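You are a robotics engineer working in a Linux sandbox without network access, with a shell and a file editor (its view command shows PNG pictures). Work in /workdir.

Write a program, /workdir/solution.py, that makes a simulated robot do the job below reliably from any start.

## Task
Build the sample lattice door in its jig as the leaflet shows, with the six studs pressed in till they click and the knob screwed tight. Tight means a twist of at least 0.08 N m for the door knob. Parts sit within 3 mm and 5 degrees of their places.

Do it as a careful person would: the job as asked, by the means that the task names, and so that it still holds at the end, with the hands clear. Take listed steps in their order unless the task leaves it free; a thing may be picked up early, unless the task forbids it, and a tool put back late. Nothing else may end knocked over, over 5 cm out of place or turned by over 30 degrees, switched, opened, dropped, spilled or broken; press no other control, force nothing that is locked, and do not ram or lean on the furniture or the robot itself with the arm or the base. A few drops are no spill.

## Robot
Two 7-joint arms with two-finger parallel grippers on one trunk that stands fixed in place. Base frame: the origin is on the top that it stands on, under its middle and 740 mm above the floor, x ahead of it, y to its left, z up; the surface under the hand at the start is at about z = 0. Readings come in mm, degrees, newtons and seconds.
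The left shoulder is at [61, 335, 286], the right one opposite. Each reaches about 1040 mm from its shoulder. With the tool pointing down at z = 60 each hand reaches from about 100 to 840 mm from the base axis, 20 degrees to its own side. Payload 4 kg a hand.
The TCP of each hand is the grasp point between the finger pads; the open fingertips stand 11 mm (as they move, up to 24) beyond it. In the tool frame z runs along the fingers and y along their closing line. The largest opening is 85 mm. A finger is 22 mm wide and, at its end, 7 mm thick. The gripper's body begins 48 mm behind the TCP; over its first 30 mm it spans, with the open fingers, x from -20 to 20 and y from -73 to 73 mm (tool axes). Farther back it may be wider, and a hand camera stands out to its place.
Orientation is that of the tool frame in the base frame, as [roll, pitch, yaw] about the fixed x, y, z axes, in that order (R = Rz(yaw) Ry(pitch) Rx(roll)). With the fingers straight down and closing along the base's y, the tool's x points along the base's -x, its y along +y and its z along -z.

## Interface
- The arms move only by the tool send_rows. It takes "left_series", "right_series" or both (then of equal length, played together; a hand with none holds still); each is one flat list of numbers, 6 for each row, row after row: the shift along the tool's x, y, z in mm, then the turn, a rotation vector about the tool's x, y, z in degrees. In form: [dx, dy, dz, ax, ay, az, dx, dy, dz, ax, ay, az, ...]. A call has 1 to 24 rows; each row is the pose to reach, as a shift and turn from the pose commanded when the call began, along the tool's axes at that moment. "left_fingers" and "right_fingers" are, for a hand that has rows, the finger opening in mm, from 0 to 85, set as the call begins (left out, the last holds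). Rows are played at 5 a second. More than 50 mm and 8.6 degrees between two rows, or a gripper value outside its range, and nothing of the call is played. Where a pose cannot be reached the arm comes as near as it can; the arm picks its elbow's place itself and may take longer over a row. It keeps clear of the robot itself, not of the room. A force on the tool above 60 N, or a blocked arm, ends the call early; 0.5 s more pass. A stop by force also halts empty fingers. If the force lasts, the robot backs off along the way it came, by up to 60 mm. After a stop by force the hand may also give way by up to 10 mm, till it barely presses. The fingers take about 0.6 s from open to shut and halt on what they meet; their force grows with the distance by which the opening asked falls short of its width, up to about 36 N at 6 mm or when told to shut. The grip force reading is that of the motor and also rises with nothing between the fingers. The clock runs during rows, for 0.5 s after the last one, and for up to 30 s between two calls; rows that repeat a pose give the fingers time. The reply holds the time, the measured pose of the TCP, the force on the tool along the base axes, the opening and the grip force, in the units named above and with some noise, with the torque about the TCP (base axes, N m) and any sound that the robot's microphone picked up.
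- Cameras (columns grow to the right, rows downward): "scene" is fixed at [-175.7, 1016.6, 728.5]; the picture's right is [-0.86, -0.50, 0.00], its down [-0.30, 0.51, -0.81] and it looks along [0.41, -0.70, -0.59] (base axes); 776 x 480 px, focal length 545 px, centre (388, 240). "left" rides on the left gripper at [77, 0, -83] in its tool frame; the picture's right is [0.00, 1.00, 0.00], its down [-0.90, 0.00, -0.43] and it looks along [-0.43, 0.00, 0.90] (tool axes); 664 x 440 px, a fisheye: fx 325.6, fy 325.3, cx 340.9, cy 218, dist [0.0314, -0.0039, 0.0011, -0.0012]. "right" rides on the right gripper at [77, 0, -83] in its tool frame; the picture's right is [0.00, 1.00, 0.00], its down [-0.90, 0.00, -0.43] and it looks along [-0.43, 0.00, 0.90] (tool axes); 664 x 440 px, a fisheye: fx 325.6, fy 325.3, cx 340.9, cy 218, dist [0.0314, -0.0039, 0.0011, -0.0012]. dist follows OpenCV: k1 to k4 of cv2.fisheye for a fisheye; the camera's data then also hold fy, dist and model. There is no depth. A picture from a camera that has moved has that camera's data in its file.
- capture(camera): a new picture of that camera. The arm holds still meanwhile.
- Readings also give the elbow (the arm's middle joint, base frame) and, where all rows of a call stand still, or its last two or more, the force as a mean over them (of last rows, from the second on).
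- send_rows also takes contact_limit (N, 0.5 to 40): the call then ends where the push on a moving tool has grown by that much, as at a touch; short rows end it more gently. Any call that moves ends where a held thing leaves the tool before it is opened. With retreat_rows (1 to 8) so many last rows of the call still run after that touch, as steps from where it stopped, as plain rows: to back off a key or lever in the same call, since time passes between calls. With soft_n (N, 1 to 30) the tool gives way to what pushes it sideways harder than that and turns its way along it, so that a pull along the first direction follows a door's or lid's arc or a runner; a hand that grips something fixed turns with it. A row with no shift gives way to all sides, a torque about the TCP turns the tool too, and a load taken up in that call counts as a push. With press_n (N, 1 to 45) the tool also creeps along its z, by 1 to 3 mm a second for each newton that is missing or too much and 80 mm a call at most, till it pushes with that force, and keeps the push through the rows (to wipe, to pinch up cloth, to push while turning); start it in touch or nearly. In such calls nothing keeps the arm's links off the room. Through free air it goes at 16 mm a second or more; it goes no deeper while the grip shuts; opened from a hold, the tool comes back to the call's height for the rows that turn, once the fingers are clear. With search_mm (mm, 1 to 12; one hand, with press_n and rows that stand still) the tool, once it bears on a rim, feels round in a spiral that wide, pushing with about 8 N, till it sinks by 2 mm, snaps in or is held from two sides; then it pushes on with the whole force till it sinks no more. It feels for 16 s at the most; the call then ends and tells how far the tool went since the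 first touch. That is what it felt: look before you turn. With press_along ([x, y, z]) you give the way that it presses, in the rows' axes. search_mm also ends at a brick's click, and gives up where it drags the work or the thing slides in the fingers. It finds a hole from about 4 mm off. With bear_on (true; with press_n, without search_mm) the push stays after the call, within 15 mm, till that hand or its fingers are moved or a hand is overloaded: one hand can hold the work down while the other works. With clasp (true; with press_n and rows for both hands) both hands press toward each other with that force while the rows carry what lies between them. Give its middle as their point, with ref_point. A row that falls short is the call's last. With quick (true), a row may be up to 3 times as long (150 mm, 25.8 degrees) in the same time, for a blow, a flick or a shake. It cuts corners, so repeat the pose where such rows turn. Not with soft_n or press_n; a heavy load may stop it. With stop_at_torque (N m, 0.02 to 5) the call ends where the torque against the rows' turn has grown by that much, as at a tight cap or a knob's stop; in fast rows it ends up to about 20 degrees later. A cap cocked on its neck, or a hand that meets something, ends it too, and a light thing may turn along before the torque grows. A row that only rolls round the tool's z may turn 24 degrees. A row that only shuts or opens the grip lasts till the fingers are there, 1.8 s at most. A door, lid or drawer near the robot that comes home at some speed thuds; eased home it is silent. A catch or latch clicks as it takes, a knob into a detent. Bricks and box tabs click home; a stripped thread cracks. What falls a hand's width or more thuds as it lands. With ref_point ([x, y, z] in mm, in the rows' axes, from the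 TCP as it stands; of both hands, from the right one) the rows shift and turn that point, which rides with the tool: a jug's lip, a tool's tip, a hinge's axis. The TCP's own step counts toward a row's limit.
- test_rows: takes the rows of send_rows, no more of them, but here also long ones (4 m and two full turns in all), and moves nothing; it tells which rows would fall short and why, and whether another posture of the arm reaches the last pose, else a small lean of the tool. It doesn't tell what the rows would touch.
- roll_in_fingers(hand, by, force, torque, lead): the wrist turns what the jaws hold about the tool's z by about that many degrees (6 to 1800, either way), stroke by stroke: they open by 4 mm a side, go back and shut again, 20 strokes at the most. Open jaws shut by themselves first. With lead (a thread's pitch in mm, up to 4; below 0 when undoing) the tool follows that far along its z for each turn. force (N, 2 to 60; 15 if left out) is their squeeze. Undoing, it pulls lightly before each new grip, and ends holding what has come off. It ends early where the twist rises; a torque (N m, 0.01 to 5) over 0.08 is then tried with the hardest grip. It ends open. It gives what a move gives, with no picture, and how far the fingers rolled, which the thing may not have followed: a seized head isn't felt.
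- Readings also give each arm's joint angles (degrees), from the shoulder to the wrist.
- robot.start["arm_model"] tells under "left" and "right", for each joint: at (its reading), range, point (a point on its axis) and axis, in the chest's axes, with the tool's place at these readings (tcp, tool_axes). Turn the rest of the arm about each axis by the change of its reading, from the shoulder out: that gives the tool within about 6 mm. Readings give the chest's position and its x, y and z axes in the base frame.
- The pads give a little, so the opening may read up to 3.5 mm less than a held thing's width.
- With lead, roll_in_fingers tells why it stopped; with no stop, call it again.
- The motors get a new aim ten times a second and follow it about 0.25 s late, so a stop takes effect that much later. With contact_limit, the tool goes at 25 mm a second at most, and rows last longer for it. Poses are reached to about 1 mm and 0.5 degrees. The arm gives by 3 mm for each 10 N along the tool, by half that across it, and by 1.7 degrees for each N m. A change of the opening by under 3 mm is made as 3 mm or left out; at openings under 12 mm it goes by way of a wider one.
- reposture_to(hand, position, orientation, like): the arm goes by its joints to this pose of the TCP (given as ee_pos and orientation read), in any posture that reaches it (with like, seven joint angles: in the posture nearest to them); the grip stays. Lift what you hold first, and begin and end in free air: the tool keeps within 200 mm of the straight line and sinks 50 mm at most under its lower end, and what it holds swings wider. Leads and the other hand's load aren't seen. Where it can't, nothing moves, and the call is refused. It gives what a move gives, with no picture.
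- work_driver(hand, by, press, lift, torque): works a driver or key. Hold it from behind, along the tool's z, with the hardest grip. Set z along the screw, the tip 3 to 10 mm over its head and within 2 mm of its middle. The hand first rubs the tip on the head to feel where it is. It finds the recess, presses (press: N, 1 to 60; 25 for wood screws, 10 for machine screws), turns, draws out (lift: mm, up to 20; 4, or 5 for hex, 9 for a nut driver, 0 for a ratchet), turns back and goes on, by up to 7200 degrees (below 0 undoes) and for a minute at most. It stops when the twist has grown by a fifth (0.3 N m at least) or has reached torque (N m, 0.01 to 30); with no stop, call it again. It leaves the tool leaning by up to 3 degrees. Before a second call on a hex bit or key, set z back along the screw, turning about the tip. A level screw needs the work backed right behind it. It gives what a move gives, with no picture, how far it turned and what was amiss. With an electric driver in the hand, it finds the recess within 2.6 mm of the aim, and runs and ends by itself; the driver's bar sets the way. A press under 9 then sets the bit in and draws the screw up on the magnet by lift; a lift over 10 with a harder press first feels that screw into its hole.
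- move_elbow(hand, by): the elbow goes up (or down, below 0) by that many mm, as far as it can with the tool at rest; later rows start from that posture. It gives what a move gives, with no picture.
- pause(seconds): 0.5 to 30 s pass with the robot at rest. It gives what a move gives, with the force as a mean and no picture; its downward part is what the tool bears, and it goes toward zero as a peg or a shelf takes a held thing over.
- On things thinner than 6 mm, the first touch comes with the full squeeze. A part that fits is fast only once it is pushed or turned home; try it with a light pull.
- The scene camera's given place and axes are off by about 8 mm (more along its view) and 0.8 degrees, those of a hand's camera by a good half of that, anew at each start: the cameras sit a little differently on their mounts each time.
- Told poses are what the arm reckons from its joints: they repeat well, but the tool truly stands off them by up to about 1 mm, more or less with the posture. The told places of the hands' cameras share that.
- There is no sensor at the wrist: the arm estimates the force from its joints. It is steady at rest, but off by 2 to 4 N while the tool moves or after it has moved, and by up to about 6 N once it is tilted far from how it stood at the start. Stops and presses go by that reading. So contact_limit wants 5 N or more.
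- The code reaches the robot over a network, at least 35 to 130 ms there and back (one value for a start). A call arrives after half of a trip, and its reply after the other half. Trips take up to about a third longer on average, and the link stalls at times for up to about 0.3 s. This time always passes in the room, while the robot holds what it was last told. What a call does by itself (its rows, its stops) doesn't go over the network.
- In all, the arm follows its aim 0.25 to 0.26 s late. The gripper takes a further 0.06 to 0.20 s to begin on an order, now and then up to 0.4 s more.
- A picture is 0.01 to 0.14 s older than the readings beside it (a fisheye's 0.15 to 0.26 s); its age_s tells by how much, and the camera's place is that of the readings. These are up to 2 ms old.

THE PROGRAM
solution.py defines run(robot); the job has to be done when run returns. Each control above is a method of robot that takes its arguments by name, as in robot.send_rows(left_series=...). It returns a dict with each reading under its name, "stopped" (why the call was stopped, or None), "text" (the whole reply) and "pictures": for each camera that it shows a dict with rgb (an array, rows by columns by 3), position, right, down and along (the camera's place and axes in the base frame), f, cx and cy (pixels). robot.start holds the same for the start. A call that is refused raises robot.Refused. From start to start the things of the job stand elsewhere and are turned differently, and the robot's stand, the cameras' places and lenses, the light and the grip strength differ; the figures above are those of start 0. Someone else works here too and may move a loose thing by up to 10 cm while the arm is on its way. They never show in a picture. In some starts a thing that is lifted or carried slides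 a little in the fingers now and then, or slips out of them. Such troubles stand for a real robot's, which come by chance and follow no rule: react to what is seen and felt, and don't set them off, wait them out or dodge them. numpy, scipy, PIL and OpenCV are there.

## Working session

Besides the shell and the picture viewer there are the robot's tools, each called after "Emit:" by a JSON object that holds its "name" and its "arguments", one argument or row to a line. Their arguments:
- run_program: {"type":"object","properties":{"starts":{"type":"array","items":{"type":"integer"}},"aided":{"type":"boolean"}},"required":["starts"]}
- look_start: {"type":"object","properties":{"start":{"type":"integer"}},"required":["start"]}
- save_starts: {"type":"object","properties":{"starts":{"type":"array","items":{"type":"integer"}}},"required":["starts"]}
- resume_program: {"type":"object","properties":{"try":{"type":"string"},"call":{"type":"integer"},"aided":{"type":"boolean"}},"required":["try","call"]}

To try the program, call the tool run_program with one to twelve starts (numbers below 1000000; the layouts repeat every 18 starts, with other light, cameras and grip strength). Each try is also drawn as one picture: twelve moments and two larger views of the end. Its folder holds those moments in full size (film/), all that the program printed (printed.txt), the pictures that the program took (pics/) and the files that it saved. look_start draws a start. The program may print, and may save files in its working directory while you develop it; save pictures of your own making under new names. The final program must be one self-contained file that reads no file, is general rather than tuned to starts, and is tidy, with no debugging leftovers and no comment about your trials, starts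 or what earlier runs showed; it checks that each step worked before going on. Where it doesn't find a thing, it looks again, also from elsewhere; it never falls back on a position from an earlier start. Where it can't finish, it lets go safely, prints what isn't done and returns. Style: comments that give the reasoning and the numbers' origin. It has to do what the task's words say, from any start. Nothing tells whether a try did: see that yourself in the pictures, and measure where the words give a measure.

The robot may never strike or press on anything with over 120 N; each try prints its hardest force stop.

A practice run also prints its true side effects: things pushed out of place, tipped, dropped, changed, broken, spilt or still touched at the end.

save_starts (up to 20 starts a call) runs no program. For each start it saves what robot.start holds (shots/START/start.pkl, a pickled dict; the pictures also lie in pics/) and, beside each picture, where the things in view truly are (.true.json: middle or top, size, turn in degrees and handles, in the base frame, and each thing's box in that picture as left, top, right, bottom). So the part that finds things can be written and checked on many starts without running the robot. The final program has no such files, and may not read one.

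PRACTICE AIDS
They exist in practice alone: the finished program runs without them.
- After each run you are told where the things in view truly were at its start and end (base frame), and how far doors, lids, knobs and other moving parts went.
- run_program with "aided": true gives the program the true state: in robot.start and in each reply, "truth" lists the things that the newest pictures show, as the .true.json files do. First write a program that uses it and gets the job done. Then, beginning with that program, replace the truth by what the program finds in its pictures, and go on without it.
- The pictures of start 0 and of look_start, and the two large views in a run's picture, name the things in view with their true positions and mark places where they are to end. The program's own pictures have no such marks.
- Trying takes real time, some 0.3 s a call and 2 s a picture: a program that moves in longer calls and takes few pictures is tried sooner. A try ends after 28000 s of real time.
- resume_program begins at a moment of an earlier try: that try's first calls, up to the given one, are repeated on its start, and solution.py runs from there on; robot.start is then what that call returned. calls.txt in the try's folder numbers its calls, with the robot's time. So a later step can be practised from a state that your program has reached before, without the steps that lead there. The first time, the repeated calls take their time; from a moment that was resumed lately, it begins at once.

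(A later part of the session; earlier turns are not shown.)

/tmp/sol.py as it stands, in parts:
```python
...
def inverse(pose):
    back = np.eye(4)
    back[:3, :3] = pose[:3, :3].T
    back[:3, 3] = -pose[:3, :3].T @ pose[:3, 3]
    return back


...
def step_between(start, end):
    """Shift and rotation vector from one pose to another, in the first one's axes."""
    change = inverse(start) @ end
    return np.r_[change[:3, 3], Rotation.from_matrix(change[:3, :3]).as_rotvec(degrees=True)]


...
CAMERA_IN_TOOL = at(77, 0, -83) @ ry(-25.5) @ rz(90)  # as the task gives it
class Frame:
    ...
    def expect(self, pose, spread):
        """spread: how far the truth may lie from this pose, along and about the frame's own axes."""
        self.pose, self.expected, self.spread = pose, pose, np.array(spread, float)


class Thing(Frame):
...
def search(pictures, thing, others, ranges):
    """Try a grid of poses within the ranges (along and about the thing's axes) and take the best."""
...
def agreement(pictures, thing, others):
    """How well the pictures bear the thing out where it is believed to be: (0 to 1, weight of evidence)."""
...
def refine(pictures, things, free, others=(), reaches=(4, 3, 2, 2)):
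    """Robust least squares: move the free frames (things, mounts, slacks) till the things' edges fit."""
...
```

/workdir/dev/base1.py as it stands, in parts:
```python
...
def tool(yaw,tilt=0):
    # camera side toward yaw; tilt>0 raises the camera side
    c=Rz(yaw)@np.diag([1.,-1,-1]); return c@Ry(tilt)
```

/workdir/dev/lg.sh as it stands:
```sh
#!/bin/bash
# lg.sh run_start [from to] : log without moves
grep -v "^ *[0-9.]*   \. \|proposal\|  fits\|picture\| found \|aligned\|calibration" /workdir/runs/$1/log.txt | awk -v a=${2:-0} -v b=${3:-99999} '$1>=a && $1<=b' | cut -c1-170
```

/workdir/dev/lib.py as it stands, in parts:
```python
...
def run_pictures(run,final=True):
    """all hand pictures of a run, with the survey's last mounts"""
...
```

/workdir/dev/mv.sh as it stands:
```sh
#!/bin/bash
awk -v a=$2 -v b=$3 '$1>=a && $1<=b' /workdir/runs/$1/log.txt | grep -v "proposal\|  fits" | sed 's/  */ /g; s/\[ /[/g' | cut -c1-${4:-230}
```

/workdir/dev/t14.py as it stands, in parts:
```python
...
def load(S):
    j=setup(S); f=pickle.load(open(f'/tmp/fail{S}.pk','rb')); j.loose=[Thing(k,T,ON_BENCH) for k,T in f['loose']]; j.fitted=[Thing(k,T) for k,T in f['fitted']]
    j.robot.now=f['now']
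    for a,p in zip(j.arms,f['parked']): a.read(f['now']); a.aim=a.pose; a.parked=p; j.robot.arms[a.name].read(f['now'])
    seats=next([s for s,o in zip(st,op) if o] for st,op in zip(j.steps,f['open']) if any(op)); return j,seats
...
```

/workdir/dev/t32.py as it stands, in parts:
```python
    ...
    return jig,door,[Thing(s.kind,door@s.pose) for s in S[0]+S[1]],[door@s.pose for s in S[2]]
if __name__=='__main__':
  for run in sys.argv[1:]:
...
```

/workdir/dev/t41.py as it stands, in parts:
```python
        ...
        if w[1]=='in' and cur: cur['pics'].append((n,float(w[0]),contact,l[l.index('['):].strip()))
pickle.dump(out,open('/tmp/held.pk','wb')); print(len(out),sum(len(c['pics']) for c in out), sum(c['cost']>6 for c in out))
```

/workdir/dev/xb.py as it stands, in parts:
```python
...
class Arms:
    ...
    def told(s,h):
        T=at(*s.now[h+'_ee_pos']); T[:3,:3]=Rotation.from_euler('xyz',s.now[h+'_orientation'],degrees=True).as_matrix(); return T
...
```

```bash
cd /workdir/dev && cat > t42.py <<'EOF'
from lib import *
D=pickle.load(open('/tmp/held.pk','rb')); PP={}
def pic(run,n):
    if run not in PP: PP[run]=run_pictures(run)
    return PP[run][n-1]()
def fit(p,kind,pose,ranges,spread,reaches=(3,2,2)):
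    t=Thing(kind,pose,spread); search([p],t,(),ranges); t.expect(t.pose,spread); refine([p],[t],[t],(),reaches); return (t.pose,*agreement([p],t,()))
def grip(p,kind,pose):
    t=Thing(kind,pose,(3,1.5,.7,.7,.5,1)); search([p],t,(),(6,1.5,0,0,0,1)); refine([p],[t],[t],(),(3,2,2)); return (t.pose,*agreement([p],t,()))
if __name__=='__main__':
  part=int(sys.argv[1])
  for c in D[part::2]:
    if c['cost']>6 or c['z']>3: continue
    p=pic(c['run'],c['n']); tool=p.told@inverse(CAMERA_IN_TOOL)
    pose,q,e=grip(p,c['kind'],tool@c['picked']); ref=last=inverse(tool)@pose
    s='%s %6.0f %-11s %s q%.2f'%(c['run'][9:],c['t'],c['kind'],step_between(c['picked'],ref)[[0,1,2,4]].round(1),q)
    for n,t,contact,old in [x for x in c['pics'] if not x[2]][:2]:
        p=pic(c['run'],n); tool=p.told@inverse(CAMERA_IN_TOOL)
        h0=fit(p,c['kind'],tool@last,(1,.7,0,0,0,.5),(1,.5,.7,.5,.7,.5))
        h1=fit(p,c['kind'],h0[0],(7,0,7,0,6,0),(3,.5,3,.5,3,.5))
        f=lambda h:str(step_between(ref,inverse(tool)@h[0])[[0,2,4]].round(1))
        s+=' | %s %.2f'%(f(h0),h0[1])
        if h1[2]>h0[2]+1.5: s+=' ** %s %.2f +%.1f'%(f(h1),h1[1],h1[2]-h0[2])
    print(s.replace('[ ','[').replace('  ',' '),flush=True)
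EOF
(python3 t42.py 0 > /tmp/a0.txt & python3 t42.py 1 > /tmp/a1.txt; wait); cat /tmp/a0.txt /tmp/a1.txt | sort -k1,1n -k2,2n > /tmp/a.txt; wc -l /tmp/a.txt; grep -c '\*\*' /tmp/a.txt; grep '\*\*' /tmp/a.txt | head -50; echo; grep -v '\*\*' /tmp/a.txt | awk 'NR%4==0'
```

```text
225 /tmp/a.txt
31
0  1594 muntin   [-0.7 0.3 0.3 -0.3] q0.59 | [0.1 -0.1 -0.3] 0.55 ** [1.3 -2.5 3.1] 0.72 +5.3 | [0.1 -0.2 -0.2] 0.57 ** [1.2 -2.5 3.1] 0.66 +3.1
0  1830 long bar  [-0. -0.1 -0.6 -0.3] q0.62 | [0.1 -0.3 -0.1] 0.68 | [-0.2 -0.1 0.5] 0.54 ** [0.6 -1.3 2.4] 0.67 +8.3
0  1861 short bar  [-1.8 0. -0.3 0.1] q0.59 | [0.1 -0.1 0. ] 0.48 ** [3.8 -1.6 4.3] 0.74 +4.9 | [-0. -0.2 0.1] 0.53
0  2039 short bar  [-0.2 -0.4 -0. -0. ] q0.60 | [-0.1 -0.2 0.1] 0.62 ** [-0.1 -1.9 0.5] 0.67 +2.5 | [0.1 -0. -0. ] 0.63
0  2338 short bar  [0.1 -0.1 -0.5 0.1] q0.54 | [-0.2 -0.2 -0.1] 0.30 ** [5.2 -1. -2. ] 0.67 +12.1 | [1.4 -0.1 0. ] 0.33 ** [4.5 -0.3 -2. ] 0.64 +10.9
1  1308 panel    [-0.2 0.7 0.4 0.1] q0.64 | [-0.3 0.2 -0.1] 0.61 | [-0.4 0.3 -0.1] 0.67 ** [-0.5 0.9 -0.2] 0.69 +1.7
1  2121 short bar  [-0.  0.1 -0.2 0.1] q0.46 | [0.  0.2 -0.2] 0.54 ** [-0.  0.7 -1.5] 0.56 +1.9 | [-0.2 0.2 0. ] 0.58
1  2207 short bar  [-0. -0.1 -0.2 0.2] q0.65 | [0. -0.1 0.1] 0.74 | [0.2 -0.1 0.2] 0.70 ** [-3.3 0.4 -1.2] 0.73 +1.6
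1  2718 short bar  [0.1 -0.1 -0. -0.3] q0.56 | [0.2 -0.1 -0.1] 0.61 ** [1.8 -0.4 0.2] 0.69 +3.0 | [0.1 -0. -0.1] 0.58
1  2804 short bar  [-0.  0.3 -0.2 -0.1] q0.56 | [-1.4 -0. -0.6] 0.75 | [-0.1 -0.1 -0. ] 0.60 ** [-1.5 -0.2 -0.7] 0.71 +4.0
2  720 lock rail  [-0.3 0.8 0.5 -0.3] q0.66 | [0.5 -0. -0.7] 0.64 | [-0.6 0.5 1.3] 0.55 ** [-0.8 0.4 3.2] 0.66 +12.5
2  1324 panel    [-0.3 0.7 0.2 -0. ] q0.65 | [0.1 0. -0. ] 0.62 ** [-1.  1.6 -0.1] 0.67 +3.8 | [-0.1 0.3 -0.4] 0.67
2  2287 long bar  [-0.1 0.4 -0.1 -0.3] q0.56 | [-0.1 0.2 -0.2] 0.62 ** [1.1 -0.6 -0.3] 0.66 +2.2 | [0. -0.1 0. ] 0.59
2  2655 short bar  [0.3 0.6 -0.4 0.1] q0.53 | [-0.1 -0.2 -0. ] 0.62 ** [0.6 -0.7 0. ] 0.65 +1.5 | [0. -0.2 0.1] 0.60
2  2744 short bar  [0.1 -0.9 -0.5 -0.1] q0.61 | [0. -0.4 -0.3] 0.78 | [1.1 -0.1 -0.1] 0.53 ** [0.2 -0.2 -0.8] 0.63 +2.1
2  2831 short bar  [0.6 0.6 -0.  0.3] q0.62 | [-0.2 -0.1 -0.2] 0.56 ** [0.8 -0.3 0.3] 0.61 +1.7 | [0.2 0.1 0. ] 0.61 ** [-0.1 0.  2.1] 0.65 +1.8
3  408 kick rail  [-0. -0.4 0.4 0.2] q0.76 | [0.3 -0.6 -1.3] 0.61 ** [0.9 -1.6 -2.6] 0.76 +16.2 | [0.1 0.6 -0.4] 0.57 ** [0.9 -1.4 -2.6] 0.75 +20.3
3  947 panel    [1.4 -0. -0.5 -0.1] q0.65 | [-0.7 -0.3 0. ] 0.52 ** [0.3 -1.8 -3. ] 0.59 +5.9 | [-0.5 -0.3 -0. ] 0.52 ** [0.5 -1.7 -3. ] 0.59 +6.1
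3  978 panel    [-0.6 -0. -0.3 -0. ] q0.73 | [0.6 0.4 0.4] 0.79 | [-0. -0. -0.2] 0.74 ** [1.3 1.3 1.4] 0.78 +2.7
4  1093 short bar  [-0.  0.2 -0.2 0. ] q0.64 | [-0. -0.  0.1] 0.81 | [0.1 -0.1 0. ] 0.78 ** [1.2 -0.8 0.4] 0.80 +2.4
7  1824 short bar  [1.1 -0.1 -0.3 -0.1] q0.66 | [0.1 -0.1 0. ] 0.71 | [0.1 -0.2 0. ] 0.59 ** [-2.4 -1.5 2.9] 0.61 +2.2
9  144 lock stile [-1.1 -0.1 -1.4 0. ] q0.66 | [0.1 -0.1 -0.2] 0.63 ** [-0.2 0.1 -0.2] 0.65 +2.1 | [-0. -0. -0.3] 0.67
9  799 muntin   [-1.4 0.3 -0. -0.3] q0.54 | [1.5 -0.1 0.5] 0.62 | [-0.1 0. -0.1] 0.52 ** [1.8 -0.4 0.5] 0.58 +1.7
9  1796 short bar  [1.9 0.1 -0.1 -0.1] q0.59 | [0. 0.1 0. ] 0.66 | [0. 0. 0.1] 0.68 ** [-0.6 0.6 -0.9] 0.72 +1.5
10  882 long bar  [0.4 -0.4 -0.2 0. ] q0.55 | [0.5 -0.5 0.2] 0.58 ** [-0.3 -3.5 1. ] 0.67 +5.6 | [-1. -0.7 0.4] 0.59 ** [-0.9 -4.3 1.1] 0.69 +5.8
10  943 short bar  [0.9 -0. -0. -0.1] q0.52 | [0.1 -0.2 -0. ] 0.65 ** [-0. -1.7 0.5] 0.72 +1.8 | [0.1 -0.1 -0.1] 0.63
16  266 hinge stile [-0.7 -0.2 -0.5 0.3] q0.66 | [0.1 -1.5 0.8] 0.67 ** [0.1 -2.9 0.2] 0.69 +2.2 | [0. -1.4 0.7] 0.65 ** [0. -2.9 0. ] 0.68 +2.7
16  1051 long bar  [-0.1 -0.1 0.1 0.2] q0.54 | [0.6 -0.4 0.4] 0.73 | [-0. -0.2 0.2] 0.66 ** [-0.1 -1.1 0.7] 0.68 +1.6
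16  1126 short bar  [-0.6 -0.3 -0.2 0.2] q0.59 | [-0. -0. -0.] 0.60 ** [-0.5 0.7 -1.1] 0.71 +3.3 | [0. -0. -0.] 0.61 ** [-1.4 -0.4 -0.3] 0.67 +2.6
17  430 head rail  [-1. -0.4 -0.2 0.5] q0.73 | [0.5 0.2 0.1] 0.70 ** [0.9 0.4 0.1] 0.72 +2.7 | [0.4 0.2 0. ] 0.72
17  1011 long bar  [0.3 0.1 -0.4 -0.2] q0.66 | [-0. 0. 0.] 0.74 | [0.  0.2 -0.2] 0.72 ** [0.1 0.4 -0.6] 0.72 +4.3

0  1008 head rail  [0.3 0.4 -0.4 -0.3] q0.76 | [0. -0.3 -0.3] 0.72 | [-0. -0.3 -0.3] 0.75
0  1949 short bar  [1.1 0.1 -0.4 0.2] q0.55 | [-0.1 -0.3 -0.1] 0.55 | [-0.3 -0.1 -0.1] 0.59
0  2421 short bar  [2.6 -0.1 -0.2 0.2] q0.57
0  2629 short bar  [0.4 0.4 -0.2 -0.1] q0.67 | [0. -0. -0.] 0.68 | [0.1 -0. -0. ] 0.62
1  608 lock rail  [-0.4 0.7 -0.2 -0.4] q0.75 | [0.1 -0.3 -0.3] 0.69 | [0.1 -0.2 -0.1] 0.70
1  887 head rail  [-0.2 0.4 -0.5 -0.4] q0.71 | [0.1 -0.2 -0.3] 0.71 | [0. -0.3 -0.3] 0.72
1  1376 long bar  [-1.6 0.9 -0.2 -0.3] q0.61 | [-0. 0. -0.] 0.68 | [-0.  0. -0.1] 0.71
1  1704 short bar  [3.2 -0.3 -0.3 -0. ] q0.66 | [-0.  0.1 0.1] 0.74 | [-0.4 0.1 -0.1] 0.69
1  2038 short bar  [0.4 -0.1 0.  0. ] q0.68 | [0. -0.1 -0. ] 0.65 | [-0. -0.1 -0. ] 0.60
1  2537 short bar  [-0.6 0.1 -0.  0.1] q0.57 | [0. -0. 0.] 0.67 | [0.1 0.1 0. ] 0.60
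2  202 hinge stile [0.4 -0.7 -0.5 0.6] q0.65 | [0.  0.2 -0. ] 0.66 | [0.2 0. -0.3] 0.65
2  1099 muntin   [-0.4 -0.6 0. -0.1] q0.58 | [0.2 -0.3 0.2] 0.71 | [0. -0.3 -0.1] 0.52
2  1397 long bar  [0.8 0.6 -0.8 -0.2] q0.55 | [0.2 -0.5 -0.2] 0.71 | [0. -0.4 0.1] 0.63
2  1732 long bar  [-0.2 -0.7 0.2 -0. ] q0.58 | [-0.2 -0.2 0.5] 0.59 | [-0.2 -0.2 0.4] 0.60
2  2021 long bar  [-0.4 -0.6 -0.3 0.3] q0.54 | [-0.2 -0.1 0.1] 0.64 | [-0.5 -0.2 -0.8] 0.60
2  2454 long bar  [-1.1 -0.4 -0.2 -0. ] q0.62 | [-0.1 0.  0.4] 0.56 | [-0.1 -0.  0.3] 0.55
2  3000 short bar  [-0.4 -0.4 -0.2 -0.2] q0.58 | [-0. -0.1 -0.1] 0.63 | [-0.1 -0.1 -0.1] 0.61
2  3249 short bar  [-0.7 -0.1 -0.5 0.1] q0.67 | [0.1 -0.2 -0.2] 0.73 | [0.1 -0.2 -0.1] 0.75
3  383 lock rail  [-0.2 -0.4 -0.5 0.4] q0.72 | [0.1 -0.1 0.1] 0.66 | [0.1 -0.1 0.1] 0.71
3  1083 short bar  [-1.3 0.1 -0.2 0. ] q0.59 | [-0. -0.1 -0.1] 0.67 | [-0. -0.2 -0.2] 0.62
4  353 head rail  [0.1 -0.5 -0.1 0.4] q0.78 | [-0. -0.4 0.4] 0.71 | [-0. -0.3 0.3] 0.76
4  895 panel    [0.3 -0.4 0.2 -0.1] q0.73 | [-0.1 -0.1 -0.1] 0.65 | [-0.  0.1 -0.1] 0.53
4  1063 short bar  [0.3 -0.4 -0.1 0.1] q0.72 | [0. -0.1 0.1] 0.72 | [0.1 -0.1 0.1] 0.75
5  345 kick rail  [-0.3 -0.3 -0.4 0. ] q0.70 | [0.2 -0.1 0.2] 0.63 | [0.1 0.1 0.2] 0.69
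5  916 muntin   [-0.3 0.3 -0.1 -0. ] q0.68 | [-0.3 -0.1 -0.1] 0.69 | [0.3 -0. -0.1] 0.50
5  1081 panel    [0.6 -0.1 -0. -0.1] q0.56 | [0.  0.2 -0. ] 0.65 | [0.  0.2 -0.2] 0.62
6  221 hinge stile [0.3 -0.5 0.3 0.2] q0.68 | [0.2 0.3 -0. ] 0.66 | [0.1 0.2 0. ] 0.63
6  387 lock rail  [-0.2 0.5 0.3 0. ] q0.67 | [0.2 0. 0.1] 0.63 | [0.2 0.1 0.1] 0.63
6  846 long bar  [0. -0.5 0.1 0.3] q0.58 | [0.1 0.4 0.2] 0.73 | [0.1 0.4 0.2] 0.73
6  949 short bar  [1.8 0.5 0.3 -0.2] q0.55 | [-0.1 0.2 0. ] 0.66 | [-0.1 0.2 0. ] 0.66
7  1199 kick rail  [0.1 0.1 -0.1 -0.4] q0.82 | [0.1 0.1 0. ] 0.76 | [0.2 -0.4 0.1] 0.76
7  1642 panel    [-1.3 0.1 -0.3 0.1] q0.65 | [0.1 -0.1 0.3] 0.68 | [-0.  0.  0.4] 0.62
7  1789 short bar  [-0.2 -0.2 0.1 -0. ] q0.65 | [-0.1 -0.2 0. ] 0.68 | [-0.1 -0.1 0.1] 0.57
9  374 kick rail  [0.2 0.1 -0.2 0. ] q0.73 | [-0.  0. -0.2] 0.70 | [-0.2 0. -0.3] 0.70
9  1040 long bar  [-1.3 0.1 -0.4 0.1] q0.57 | [0. -0.1 -0. ] 0.70 | [0.1 -0.1 -0.1] 0.68
9  1330 short bar  [0.1 0. -0.4 0.1] q0.44 | [0.2 -0.2 -0.1] 0.59 | [-0.6 0.2 0.3] 0.59
10  234 lock stile [-0.5 0.2 0.2 0.1] q0.67 | [-0.4 0.5 0.1] 0.69 | [-0.1 0.1 -0. ] 0.66
10  425 head rail  [0. -0.2 0.5 0.5] q0.75 | [1.2 -1.1 -0.3] 0.74 | [1.1 -1. -0. ] 0.73
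10  914 long bar  [0.3 0.3 -0.5 -0.4] q0.56 | [0. -0.1 -0.1] 0.66 | [0.1 0.1 -0.3] 0.70
15  168 lock stile [0.6 0.3 0.3 -0.2] q0.68 | [-0.3 -0. -0.2] 0.68 | [-0.5 -0.1 0.1] 0.68
15  292 head rail  [-1.4 0.3 -1. -0.1] q0.79 | [0.1 -0.4 -0.2] 0.72 | [0.5 -0.5 -0.1] 0.74
15  783 long bar  [-0.9 0.3 -0.4 -0.1] q0.60 | [0.7 -0.8 -0.3] 0.72 | [0.5 -0.4 -0.3] 0.69
15  926 short bar  [-0.2 -0.1 -0.  0.1] q0.59 | [0. -0.1 -0.1] 0.62 | [0.2 -0.1 0. ] 0.51
16  412 head rail  [-1.4 0.2 -0. -0.5] q0.80 | [0.3 -0.3 -0.1] 0.74 | [0.3 -0.3 -0.1] 0.75
16  954 panel    [0.5 -0.2 0.1 0.2] q0.63 | [0.1 0. 0.3] 0.70 | [0.1 0.1 0.2] 0.71
16  1150 short bar  [0.3 -0.1 -0.2 0.2] q0.61 | [-0. -0.  0.1] 0.71 | [0.1 -0.1 0.1] 0.67
17  861 muntin   [0.6 0.5 0.4 -0.1] q0.55 | [-0.1 0.2 0.2] 0.76 | [-0.1 0.1 0.1] 0.79
17  1042 short bar  [-1.6 -0.4 -0.2 0.1] q0.60 | [-0.1 -0.1 0.1] 0.75 | [0.4 -0.2 0.4] 0.68
```

```bash
cd /workdir/dev && cat > t43.py <<'EOF'
from t42 import *
import re
part=int(sys.argv[1])
for c in D[part::2]:
    if c['cost']>6 or c['z']>3 or not c['pics']: continue
    p=pic(c['run'],c['n']); tool=p.told@inverse(CAMERA_IN_TOOL)
    pose,q,e=grip(p,c['kind'],tool@c['picked']); ref=inverse(tool)@pose
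    n,t,_,old=[x for x in c['pics'] if not x[2]][-1]
    p=pic(c['run'],n); tool=p.told@inverse(CAMERA_IN_TOOL)
    h=fit(p,c['kind'],tool@ref,(1,.7,0,0,0,.5),(1,.5,.7,.5,.7,.5)); h1=fit(p,c['kind'],h[0],(7,0,7,0,6,0),(3,.5,3,.5,3,.5))
    if h1[2]>h[2]+4: h=h1
    err=np.array(eval(old[:old.index(']')+1]))-step_between(c['picked'],inverse(tool)@h[0])
    ev=[]
    for l in open(f"../runs/{c['run']}/log.txt"):
        w=l.split()
        try: tt=float(w[0])
        except: continue
        if tt>=t and len(w)>2:
            if w[1] in('PLAN','MISHAP') and tt>t: ev.append(w[1][0]); break
            if w[1] in('lowered','rubbed','touched'): ev.append(w[1][0]+'%.0f'%float(w[2]))
    print('%s %6.0f %-11s'%(c['run'][9:],c['t'],c['kind']),'%.1f'%abs(err[0]),err[[0,1,2,4,5]].round(1),' '.join(ev))
EOF
(python3 t43.py 0 > /tmp/a0.txt & python3 t43.py 1 > /tmp/a1.txt; wait); cat /tmp/a0.txt /tmp/a1.txt | sort -k1,1n -k2,2n | sed 's/  */ /g' > /tmp/a.txt; python3 - <<'EOF'
import re
L=[l for l in open('/tmp/a.txt')]
good=[l for l in L if float(re.search(r' (\d+\.\d) \[',l)[1])<1.0]
# leave out short bars where long bars were wrong
good=[l for l in good if not (l.split()[0] in('0','1','9') and 'short' in l)]
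bad=[l for l in good if ' r' in l.split(']')[1]]
print(len(L),len(good),len(bad)); print(''.join(bad))
EOF
```

```text
214 90 22
0 1733 panel 0.9 [ 0.9 -0.3 1.2 -0.5 0. ] l2 r2 l2 r2 l-0 P
1 1308 panel 0.8 [ 0.8 -0.3 -1.7 -1.7 -0.1] l9 r0 P
2 661 kick rail 0.6 [ 0.6 -0. 3.5 4. 0.6] l6 r4 l8 r3 l9 r3 l-1 P
3 203 lock stile 0.7 [ 0.7 0.1 0.8 0.3 -0.1] l1 r-1 t-1 t-1 P
3 907 muntin 0.4 [-0.4 0.4 1.1 2.3 -0.2] l3 r0 P
3 1014 long bar 0.8 [ 0.8 0.2 0.6 0.2 -0. ] l3 r-1 P
3 1048 long bar 0.5 [-0.5 0.2 0.3 -0.1 0. ] l3 r-2 P
5 374 lock rail 0.9 [ 0.9 -0.5 1.6 -0.9 0. ] l6 r4 l8 r-1 P
5 916 muntin 0.6 [ 0.6 -0.5 -1.8 8.1 -0.1] l4 r0 P
7 1567 muntin 0.9 [-0.9 0.1 0.4 -0.8 -0.1] l9 r0 P
9 144 lock stile 0.3 [ 0.3 0.8 0.5 -0.1 -0. ] l4 r-1 t-1 t-1 P
9 269 lock rail 0.5 [ 0.5 -0.5 0.2 -0.1 -0.1] l6 r1 P
9 799 muntin 0.8 [ 0.8 -0.1 0. 0.2 -0.1] l9 r2 l0 P
10 234 lock stile 0.7 [-0.7 -0.2 0.5 0. 0. ] l2 r-0 P
10 323 hinge stile 0.6 [-0.6 -0.2 0.3 0.1 0. ] l1 r-2 t-1 t-1 P
10 767 muntin 0.1 [ 0.1 0.3 -0.3 1.7 0.1] l6 r1 P
10 882 long bar 0.2 [-0.2 0.4 0.4 -4. 0.1] l6 r1 P
10 943 short bar 0.6 [-0.6 -0.3 -1.2 0.2 -0. ] l5 r-0 P
10 1005 short bar 0.3 [ 0.3 1. -3.9 -4.3 0.1] l8 r-1 P
15 168 lock stile 0.6 [-0.6 -0.3 -0.2 0. 0. ] l2 r-1 P
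16 985 panel 0.6 [-0.6 0.5 1. -0.1 0.1] l1 r1 P
17 861 muntin 0.6 [-0.6 -0.5 0.7 -0.2 0. ] l5 r5 l9 r2 l1 P
```

```bash
cd /workdir && for s in 0 1 3 4 5 7 9 10 13 16; do grep -h "MISHAP" runs/018_start$s/log.txt | grep -v "go into\|not sit\|Traceback" | sed "s/^/$s /" | cut -c1-110; done; sed -n 135,240p src/h_planning.py
```

```text
0  970.3 MISHAP the left arm was stopped: stopped in row 4 (left hand): the held thing left the tool; the comm
0 1350.7 MISHAP the stud has tipped in the fingers
0 2422.5 MISHAP the right arm was stopped: stopped in row 5 (right hand): the held thing left the tool; the co
0 2450.9 MISHAP the right arm was stopped: stopped in row 5 (right hand): the held thing left the tool; the co
1  194.7 MISHAP the fingers did not close on the stud as they should
1 3361.3 MISHAP no arm can take a short bar to its place
1 3371.0 MISHAP the fingers met something on their way down to the short bar
1 3379.6 MISHAP the fingers met something on their way down to the short bar
3  520.8 MISHAP the stud does not find its hole
4  442.1 MISHAP the fingers met something on their way down to the lock rail
5  173.3 MISHAP the fingers did not close on the stud as they should
5  202.4 MISHAP the fingers did not close on the stud as they should
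5  671.4 MISHAP the left arm was stopped: stopped in row 5 (left hand): the held thing left the tool; the comm
5  696.8 MISHAP the fingers did not close on the stud as they should
5  960.7 MISHAP the left arm was stopped: stopped in row 14 (left hand): the held thing left the tool; the com
5 1007.6 MISHAP the left arm was stopped: stopped in row 14 (left hand): the held thing left the tool; the com
5 1194.5 MISHAP the left arm was stopped: stopped in row 6 (left hand): the held thing left the tool; the comm
7  863.3 MISHAP the fingers met something on their way down to the head rail
9  315.2 MISHAP the left arm was stopped: stopped in row 7 (left hand): the held thing left the tool; the comm
9 1884.8 MISHAP the right arm was stopped: stopped in row 4 (right hand): the held thing left the tool; the co
10  215.5 MISHAP the fingers met something on their way down to the hinge stile
13  359.5 MISHAP the left arm was stopped: stopped in row 5 (left hand): the held thing left the tool; the com
16  387.5 MISHAP the right arm was stopped: stopped in row 4 (right hand): the held thing left the tool; the c
16  600.1 MISHAP the stud is no longer held
                way = step_between(arm.pose, pick)
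                picking += (grasp.cost + 2 * (12 - spare) + length(way[:3]) / 60 + length(way[3:]) / 25
                            + 12 * (not self.other(arm).parked) + 20 * self.setbacks[arm, grasp])
                for goal in goals:
                    placing = self.strain(arm, goal @ grasp.pose, grasp.width + 4, obstacles, 0.1)
                    if placing is not None:
                        turning = length(step_between(pick, goal @ grasp.pose)[3:]) / 12
                        options.append((picking + placing / 2 + turning, Plan(arm, thing, grasp, grasp.width + spare, goal)))
        return sorted(options, key=lambda option: option[0])

    def ways_to(self, plan, from_here):
        """The approaches after which the arm also gets down to the thing."""
        arm = plan.arm
        key = arm, plan.pick.tobytes(), from_here
        if key not in self.ways:
            self.ways[key] = [approach for approach in self.approaches(arm, plan.over_pick, plan.wide, from_here)
                              if arm.follow(approach[2], rows_between(plan.over_pick, plan.pick))]
        return self.ways[key]

    def passable(self, plan, from_here):
        """Whether the arm gets there, down and up, over to the goal and down again, all within its joints' ranges."""
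        arm = plan.arm
        obstacles = self.obstacles(arm, plan.thing)
        for plan.approach in self.ways_to(plan, from_here):
            over = arm.route(plan.approach[2], plan.over_pick, plan.over_place, plan.carried, obstacles)
            down = over and arm.follow(over[1], rows_between(plan.over_place, plan.place))
            if down and arm.links(down[-1]).gap(obstacles) > 0:
                return True
        return False

    def first_passable(self, options, tries=16, from_here=True):
        within_reach = (plan for _, plan in options[:6 * tries] if self.ways_to(plan, from_here))
        return next((plan for plan in itertools.islice(within_reach, tries) if self.passable(plan, from_here)), None)

    def free_spots(self, thing, near):
        """Poses on the bench where the thing would lie 30 mm clear of all else, nearest first."""
        others = solids_of(other for other in self.things if other is not thing)
        others += MAST + self.room + self.arms[0].column + self.arms[1].column
        spots = apply(self.jig.pose, grid_of(np.arange(-480, 541, 60), np.arange(-280, 301, 40), (0,)))
        for spot in sorted(spots, key=lambda spot: length(spot - near)):
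            for yaw in range(0, 360, 45):
                pose = flat(*spot[:2], yaw_of(thing.pose) + yaw)
                x, y, _ = apply(inverse(self.jig.pose) @ pose, thing.moved(at()).corners).T
                if x.min() > -515 and y.min() > -350 and solids(thing.shape.boxes, pose, 30).gap(others, 1) > 0:
                    yield pose

    def takers(self, thing):
        """The grasps with which some arm can lift the thing from where it lies, the best first."""
        options = self.options(thing, [thing.pose], grasps_for(thing.kind, thing.roll, False))
        if thing.kind == "stud" and (not options or options[0][0] > 50):
            options = sorted(options + self.options(thing, [thing.pose], odd_stud_grasps()), key=lambda option: option[0])
        return list(dict.fromkeys(plan.grasp for _, plan in options))[:30]

    def plan_by_way_of_bench(self, thing, goals):
        """A plan that lays the thing down where some arm can take it as the door needs it."""
        takers = self.takers(thing)
        spots = self.free_spots(thing, (thing.place + goals[0][:3, 3]) / 2)
        self.loose.remove(thing)
        try:
            # The nearest few dozen spots and headings first, the easiest of them foremost; then farther ones.
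            for _ in range(12 * bool(takers)):
                stops = []
                for spot in itertools.islice(spots, 48):
                    onward = self.options(thing.moved(spot), goals, grasps_for(thing.kind, thing.roll, True)[:44])
                    there = onward and self.options(thing, [spot], takers)
                    if there:
                        stops.append((there[0][0] + 2 * onward[0][0], there, onward))
                for _, there, onward in sorted(stops, key=lambda stop: stop[0])[:8]:
                    plan = self.first_passable(onward, 3, False) and self.first_passable(there, 4)
                    if plan:
                        return plan
        finally:
            self.loose.append(thing)
        return None

    def plan_to_roll_over(self, thing):
        """A plan that lets go of a wooden part low over the bench and tipped so far that it falls on its next face."""
        takers, middle = self.takers(thing)[:8], bounds(thing.shape)[1][2] / 2
        # A flat part topples at 55 degrees at the most.  Tipped by 65, the hand needs some 40 mm of height.
        tipped = at(z=middle) @ rx(-math.copysign(65, thing.roll)) @ at(z=-middle)
        spots = list(itertools.islice(self.free_spots(thing, thing.place), 160))
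        for height in (25, 32, 39, 46, 53):
            plan = self.first_passable(self.options(thing, [raised(spot, height) @ tipped for spot in spots], takers))
            if plan:
                return plan
        return None

    def way_out(self, thing):
        """A shift along the bench that takes a hemmed-in part to where the fingers fit beside it, or None."""
        others = solids_of(other for other in self.things if other is not thing) + self.room + MAST
        body, start = solids(thing.shape.boxes), thing.pose
        allowed = np.minimum(0, body.along(start).gaps(others, 1) - 1)
        for distance, bearing in itertools.product((15, 30, 50), range(0, 360, 45)):
            shift = at(*apply(rz(yaw_of(start) + bearing), (distance, 0, 0)))
            if (body.along(rows_between(start, shift @ start, 5)).gaps(others, 1) >= allowed).all():
                thing.pose = shift @ start
                takers, thing.pose = self.takers(thing), start
                if len(takers) > 3:
                    return shift
        return None
```

```bash
cd /workdir && m() { bash dev/mv.sh 018_start$1 $2 $3 150 | grep -v "picture\|aligned"; echo; }; m 4 425 452; m 7 850 872; m 10 200 228; m 5 160 176; m 13 348 365; bash dev/lg.sh 018_start13 360 462 | head -5; grep -h "found" runs/018_start13/log.txt | tail -2
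```

```text
 429.7 . l [273.1 611.8 168.3] d [0.3 -0.2 0. ] 0.4 F [-1. 0.9 2.1] w 50.4 {'left_fi': 50.0} [-80 25 -39 110 20 57 17] 
 435.1 . l [294. 504.3 93.2] d [-0.3 -0.7 0.2] 0.3 F [1.1 -0.3 0.1] w 50.4 {'left_fi': 50.0} [-80 54 -78 122 56 70 142] 
 436.1 . l [294.4 504.1 93.1] d [0.1 -0.9 0.1] 0.3 F [0.5 -0.3 1. ] w 50.4 {'left_fi': 50.0} [-80 54 -78 122 56 70 142] 
 436.1 inspected lock rail [-0. 0.7 0. 0.1 0. 0.1] 0.77 22.83
 439.0 . l [294.4 504.1 93.1] d [0. -0.3 0.1] 0.3 F [0.6 -0.3 1.1] w 50.4 {'left_fi': 50.0} [-80 54 -78 122 56 70 142] 
 440.2 . l [294.1 503.8 60.2] d [-0.3 -0.6 0.2] 0.3 F [0.4 0.4 1.2] w 40.5 {'left_fi': 40.0} [-78 58 -74 124 61 68 138] 
 442.1 . l [296.8 504.2 42.9] d [2.4 -0.2 4.9] 0.5 F [-1.2 0.1 3.6] w 40.5 {'contact': 7} [-77 60 -71 124 64 66 137] ["stopped in row 6 (left hand): t
 442.1 MISHAP the fingers met something on their way down to the lock rail
 444.0 . l [296.5 504.5 101.4] d [-0.3 0.3 -0.5] 0.1 F [0.5 -2.3 2.1] w 40.5 [-80 53 -79 121 55 71 143] 
 444.0 PLAN lock rail left seat [290.2 503.7 0.1] [-8.3 0. 38.7] 10.0
 445.9 . l [297.7 505.2 93.3] d [-0.7 0.1 -0.5] 0.2 F [-1.6 -1.2 2. ] w 50.4 {'left_fi': 50.0} [-72 57 -73 114 51 79 145] 
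 445.9 gone lock rail [290.2 503.7 0.1]
 445.9 found lock rail [243.3 481.4 0.1] -170.9 0.76 0
 445.9 PLAN lock rail left seat [243.3 481.4 0.1] [-8.3 0. 38.7] 10.0
 449.4 . l [251.3 483.2 93.7] d [-0.2 0.4 -0. ] 0.2 F [0.7 -0.3 0.6] w 50.4 {'left_fi': 50.0} [-76 55 -75 123 51 76 141] 
 449.4 inspected lock rail [-0.4 -0.1 -0.1 0. 0. -0. ] 0.76 21.32
 452.0 . l [251.4 483.2 93.6] d [-0.4 0.3 -0.1] 0.2 F [0.6 -0.4 0.5] w 50.4 {'left_fi': 50.0} [-76 55 -75 123 51 76 141] 

 852.2 . r [396.1 222.4 55.9] d [0.1 -0.3 6.2] 0.2 F [-0.7 -0.3 0.9] w 0.0 {'contact': 5} [58 60 0 56 0 65 -149] ["stopped in row 10 (right hand): the
 852.2 touched -0.77 0
 853.6 . r [395.9 222.9 85.8] d [-0.2 0.5 -0.1] 0.0 F [-0.4 1. -1.6] w 0.0 [58 58 0 54 0 68 -149] 
 853.6 PLAN head rail right seat [277.9 364.7 0.2] [-4.2 0. 37.9] 5.0
 857.7 . r [273.7 364.8 93.1] d [-0. 0.1 0.1] 0.2 F [-1.3 0.3 -0.8] w 50.4 {'right_f': 50.0} [76 72 -8 22 18 85 -81] 
 857.7 inspected head rail [-0.6 0.5 -0.3 -0.1 -0. -0.1] 0.8 6.33
 860.2 . r [272.5 365.5 92.8] d [-0.6 0.2 -0.2] 0.2 F [-1.3 -0.1 -0.8] w 50.4 {'right_f': 50.0} [76 72 -8 21 18 85 -81] 
 861.4 . r [273.2 365.2 59.8] d [0.1 -0.1 -0. ] 0.2 F [-1.2 0.2 -0.9] w 40.3 {'right_f': 40.0} [76 73 -8 25 17 80 -82] 
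 863.3 . r [273. 365.6 43.8] d [-0.1 0.3 6. ] 0.1 F [-0.7 0.3 0.3] w 40.8 {'contact': 7} [76 74 -8 25 17 79 -82] ["stopped in row 6 (right hand): the 
 863.3 MISHAP the fingers met something on their way down to the head rail
 865.2 . r [273. 365.7 101.7] d [0. 0.1 -0. ] 0.2 F [-0.4 1.4 0.3] w 40.3 [76 72 -7 20 17 86 -80] 
 865.2 PLAN head rail right seat [277.3 365.1 -0.1] [-24.2 0. 37.9] 11.67
 867.3 . r [253. 365.8 93.1] d [-0.1 -0. 0.1] 0.2 F [-3. 0.4 -0.8] w 50.4 {'right_f': 50.0} [77 71 -7 24 17 83 -83] 
 867.3 gone head rail [277.3 365.1 -0.1]
 867.3 found head rail [215.5 357.7 0. ] -1.3 0.8 0
 867.3 PLAN head rail right seat [215.5 357.7 0. ] [0. 0. 36.4] 0.0
 871.5 . r [215.9 357.6 91.5] d [0.3 -0.1 0. ] 0.3 F [-2.5 2. -0.7] w 50.4 {'right_f': 50.0} [75 69 -12 28 11 83 -82] 
 871.5 inspected head rail [0.3 0. 0.1 -0. 0. 0. ] 0.79 7.39

 200.7 . l [560.3 810.1 81.6] d [-0.3 -0.7 0.3] 0.1 F [-0.5 -0.6 0.5] w 14.1 [-48 68 -18 34 17 79 -36] 
 201.9 . l [561. 810.1 42.3] d [0.4 -0.7 0. ] 0.1 F [0.2 -0.4 1.1] w 14.1 [-48 70 -17 37 17 75 -36] 
 204.1 . l [560.8 810.6 26.7] d [0.2 -0.2 2.4] 0.0 F [-0.5 -0.2 5.3] w 14.1 {'contact': 5} [-48 71 -17 37 16 73 -36] 
 205.2 . l [560.6 810.4 24.8] d [-0. -0.4 0.5] 0.1 F [0.2 0. 1.3] w 21.1 {'left_fi': 21.6} [-48 71 -17 38 17 73 -36] 
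 206.6 . l [560.9 810.5 41.2] d [0.3 -0.3 0.9] 0.0 F [-0.2 0.2 -0.3] w 21.1 [-48 70 -17 37 16 75 -36] 
 207.8 . l [560.9 810.4 81.6] d [0.3 -0.4 0.3] 0.0 F [0.3 0.7 0.7] w 50.4 {'left_fi': 50.0} [-48 68 -17 34 16 79 -35] 
 207.8 PLAN hinge stile left seat [495.9 709.2 -0.2] [-0. -0. 32.4] 0.0
 210.0 . l [495.5 708.5 88.3] d [-0.3 -0.6 0.5] 0.2 F [0.6 -0.5 1.4] w 50.4 {'left_fi': 50.0} [-49 49 -15 74 13 58 -60] 
 210.0 inspected hinge stile [0.6 -0.7 0.3 -0.1 -0.2 -0.1] 0.69 15.49
 212.6 . l [495.6 708.7 88.1] d [0.4 0.1 0.5] 0.2 F [0.6 -0.6 1.4] w 50.4 {'left_fi': 50.0} [-49 49 -15 74 13 58 -60] 
 213.8 . l [495.3 708. 54.5] d [0.1 -0.6 -0. ] 0.2 F [0.1 0.6 0.9] w 40.5 {'left_fi': 40.0} [-48 52 -14 76 14 54 -61] 
 215.5 . l [495.4 708.2 42.7] d [0.2 -0.4 10.2] 0.2 F [0.6 -0.2 2.3] w 40.5 {'contact': 7} [-48 53 -14 76 14 53 -61] ["stopped in row 5 (left hand): t
 215.5 MISHAP the fingers met something on their way down to the hinge stile
 217.5 . l [495.2 708.5 100.2] d [-0.2 0.3 0. ] 0.1 F [0.6 0.1 0.6] w 40.5 [-48 48 -14 74 12 59 -60] 
 217.5 PLAN hinge stile left seat [495.2 708.5 0.1] [-15. -0. 32.4] 5.0
 219.2 . l [494.2 723.8 87.1] d [-0.4 0.2 -0.5] 0.4 F [-0.4 -0.6 0.7] w 50.4 {'left_fi': 50.0} [-50 50 -14 72 12 59 -58] 
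 219.2 gone hinge stile [495.2 708.5 0.1]
 219.2 PLAN lock stile left seat [488.6 351.5 0.6] [-4.2 -0. 33.9] 5.0
 224.7 . l [487.2 355.7 90.2] d [-0.9 0. 1.1] 0.1 F [-0.7 1.7 0.1] w 50.4 {'left_fi': 50.0} [-24 35 -20 107 2 40 -88] 
 224.7 inspected lock stile [-0.1 -0.4 -0.6 -0.1 -0. -0.1] 0.65 13.43

 167.7 . l [196.8 828.4 80.8] d [0.1 0.6 0.1] 0.1 F [-1.8 0.3 0.5] w 50.4 {'left_fi': 50.0} [-43 53 57 91 -48 64 -150] 
 168.8 . l [196.6 827.4 47.6] d [-0.1 -0.4 -0.2] 0.1 F [-2.5 2.1 -0.5] w 39.2 {'left_fi': 39.0} [-44 56 55 92 -51 60 -148] 
 170.8 . l [196.6 828. 25.7] d [-0.1 0.2 -0.1] 0.2 F [-2.8 1. 1.8] w 39.2 {'contact': 7} [-45 58 54 93 -53 58 -147] 
 171.9 . l [193.9 832.4 27.6] d [-2.8 4.6 1.8] 0.7 F [-3.7 8.5 1.5] w 14.4 {'left_fi': 0.0} [-45 58 54 93 -53 58 -147] 
 173.3 . l [194. 832.5 27.5] d [-2.7 4.7 1.7] 0.8 F [-0.6 2. 0.4] w 39.2 {'left_fi': 39.0} [-45 58 54 93 -53 58 -147] 
 173.3 MISHAP the fingers did not close on the stud as they should
 175.6 . l [196.5 828. 99. ] d [-0.2 0.2 0.2] 0.3 F [-1.8 1.4 -1.2] w 39.2 [-43 52 58 90 -47 66 -150] 
 175.6 PLAN stud left detour [193.5 819.3 0. ] [0.2 -8.7 25.7] 53.47

 348.3 . l [476.5 116.8 89.7] d [1.5 1.2 0.5] 0.3 F [-2.7 0. -2. ] w 50.5 {'left_fi': 50.0} [26 40 -11 94 19 53 -137] 
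 348.3 inspected lock stile [1.5 0.4 -0.5 -0.1 0. -0.1] 0.7 15.32
 350.5 . l [476.8 115.7 89.3] d [1.4 1.7 0.2] 0.4 F [-2.6 0.6 -1.6] w 50.5 {'left_fi': 50.0} [26 40 -11 94 19 54 -137] 
 351.6 . l [477. 115.2 55. ] d [1.6 1.2 -0.7] 0.2 F [-0.9 -1.6 -0.6] w 40.3 {'left_fi': 40.0} [26 44 -11 95 21 50 -139] 
 352.6 . l [477.1 115.1 55.5] d [1.7 1.1 -0.2] 0.3 F [-0.9 -1.6 -0.6] w 40.3 [26 44 -11 95 21 50 -139] 
 353.5 . l [475.7 114.3 55.7] d [0.3 0.3 -0. ] 0.3 F [0.5 -2.3 -0.3] w 40.3 [26 44 -11 95 21 49 -140] 
 355.3 . l [475.3 113.7 34. ] d [-0.1 -0.3 0.3] 0.3 F [-0.5 -1.6 -0.2] w 40.3 {'contact': 7} [27 46 -10 96 21 47 -140] 
 356.4 . l [474.9 113.8 34.1] d [-0.5 -0.2 0.4] 0.5 F [0.4 -2.2 1. ] w 27.9 {'left_fi': 0.0} [27 46 -10 95 21 47 -140] 
 356.4 gripped 0.67
 358.1 . l [475.2 114.5 89.3] d [-0.2 0.5 0.2] 0.4 F [-0.2 -0.3 -0.7] w 27.9 [25 40 -12 94 20 55 -139] 
 359.5 . l [373. 152.4 89.8] d [119. -63.3 0.9] 0.4 F [-0.3 -0.6 -0.7] w 0.0 [28 30 -11 115 20 43 -144] ['stopped in row 5 (left hand): the held thing
 359.5 MISHAP the left arm was stopped: stopped in row 5 (left hand): the held thing left the tool; the commanded pose is now the measured one
 359.5 DROPPED lock stile [373.1 156.6 55.9]
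 360.6 . l [372.7 152.2 89.3] d [-0.3 -0.2 -0.5] 0.2 F [-1.1 -0.3 -0.1] w 40.0 {'left_fi': 40.0} [28 30 -11 115 20 43 -144] 
 361.8 . l [373.1 152.5 101.8] d [0.1 0.1 -0.4] 0.2 F [-0.3 -0.4 0.3] w 40.0 [28 29 -12 114 19 45 -143] 
 363.4 . l [388.4 101.6 122. ] d [-0.3 -0.8 0.2] 0.1 F [-0.9 0.6 -1.1] w 85.2 {'left_fi': 85.0} [34 33 -8 100 13 58 -156] 

 461.3 MISHAP Traceback (most recent call last):
 461.3 MISHAP Traceback (most recent call last):
 461.3 MISHAP Traceback (most recent call last):
 461.3 MISHAP Traceback (most recent call last):
 461.3 MISHAP Traceback (most recent call last):
 339.9 found lock stile [475.  119.8   0.3] -89.4 0.73 0
 461.3 found hinge stile [463.  139.2   0.9] -90.3 0.42 180
```

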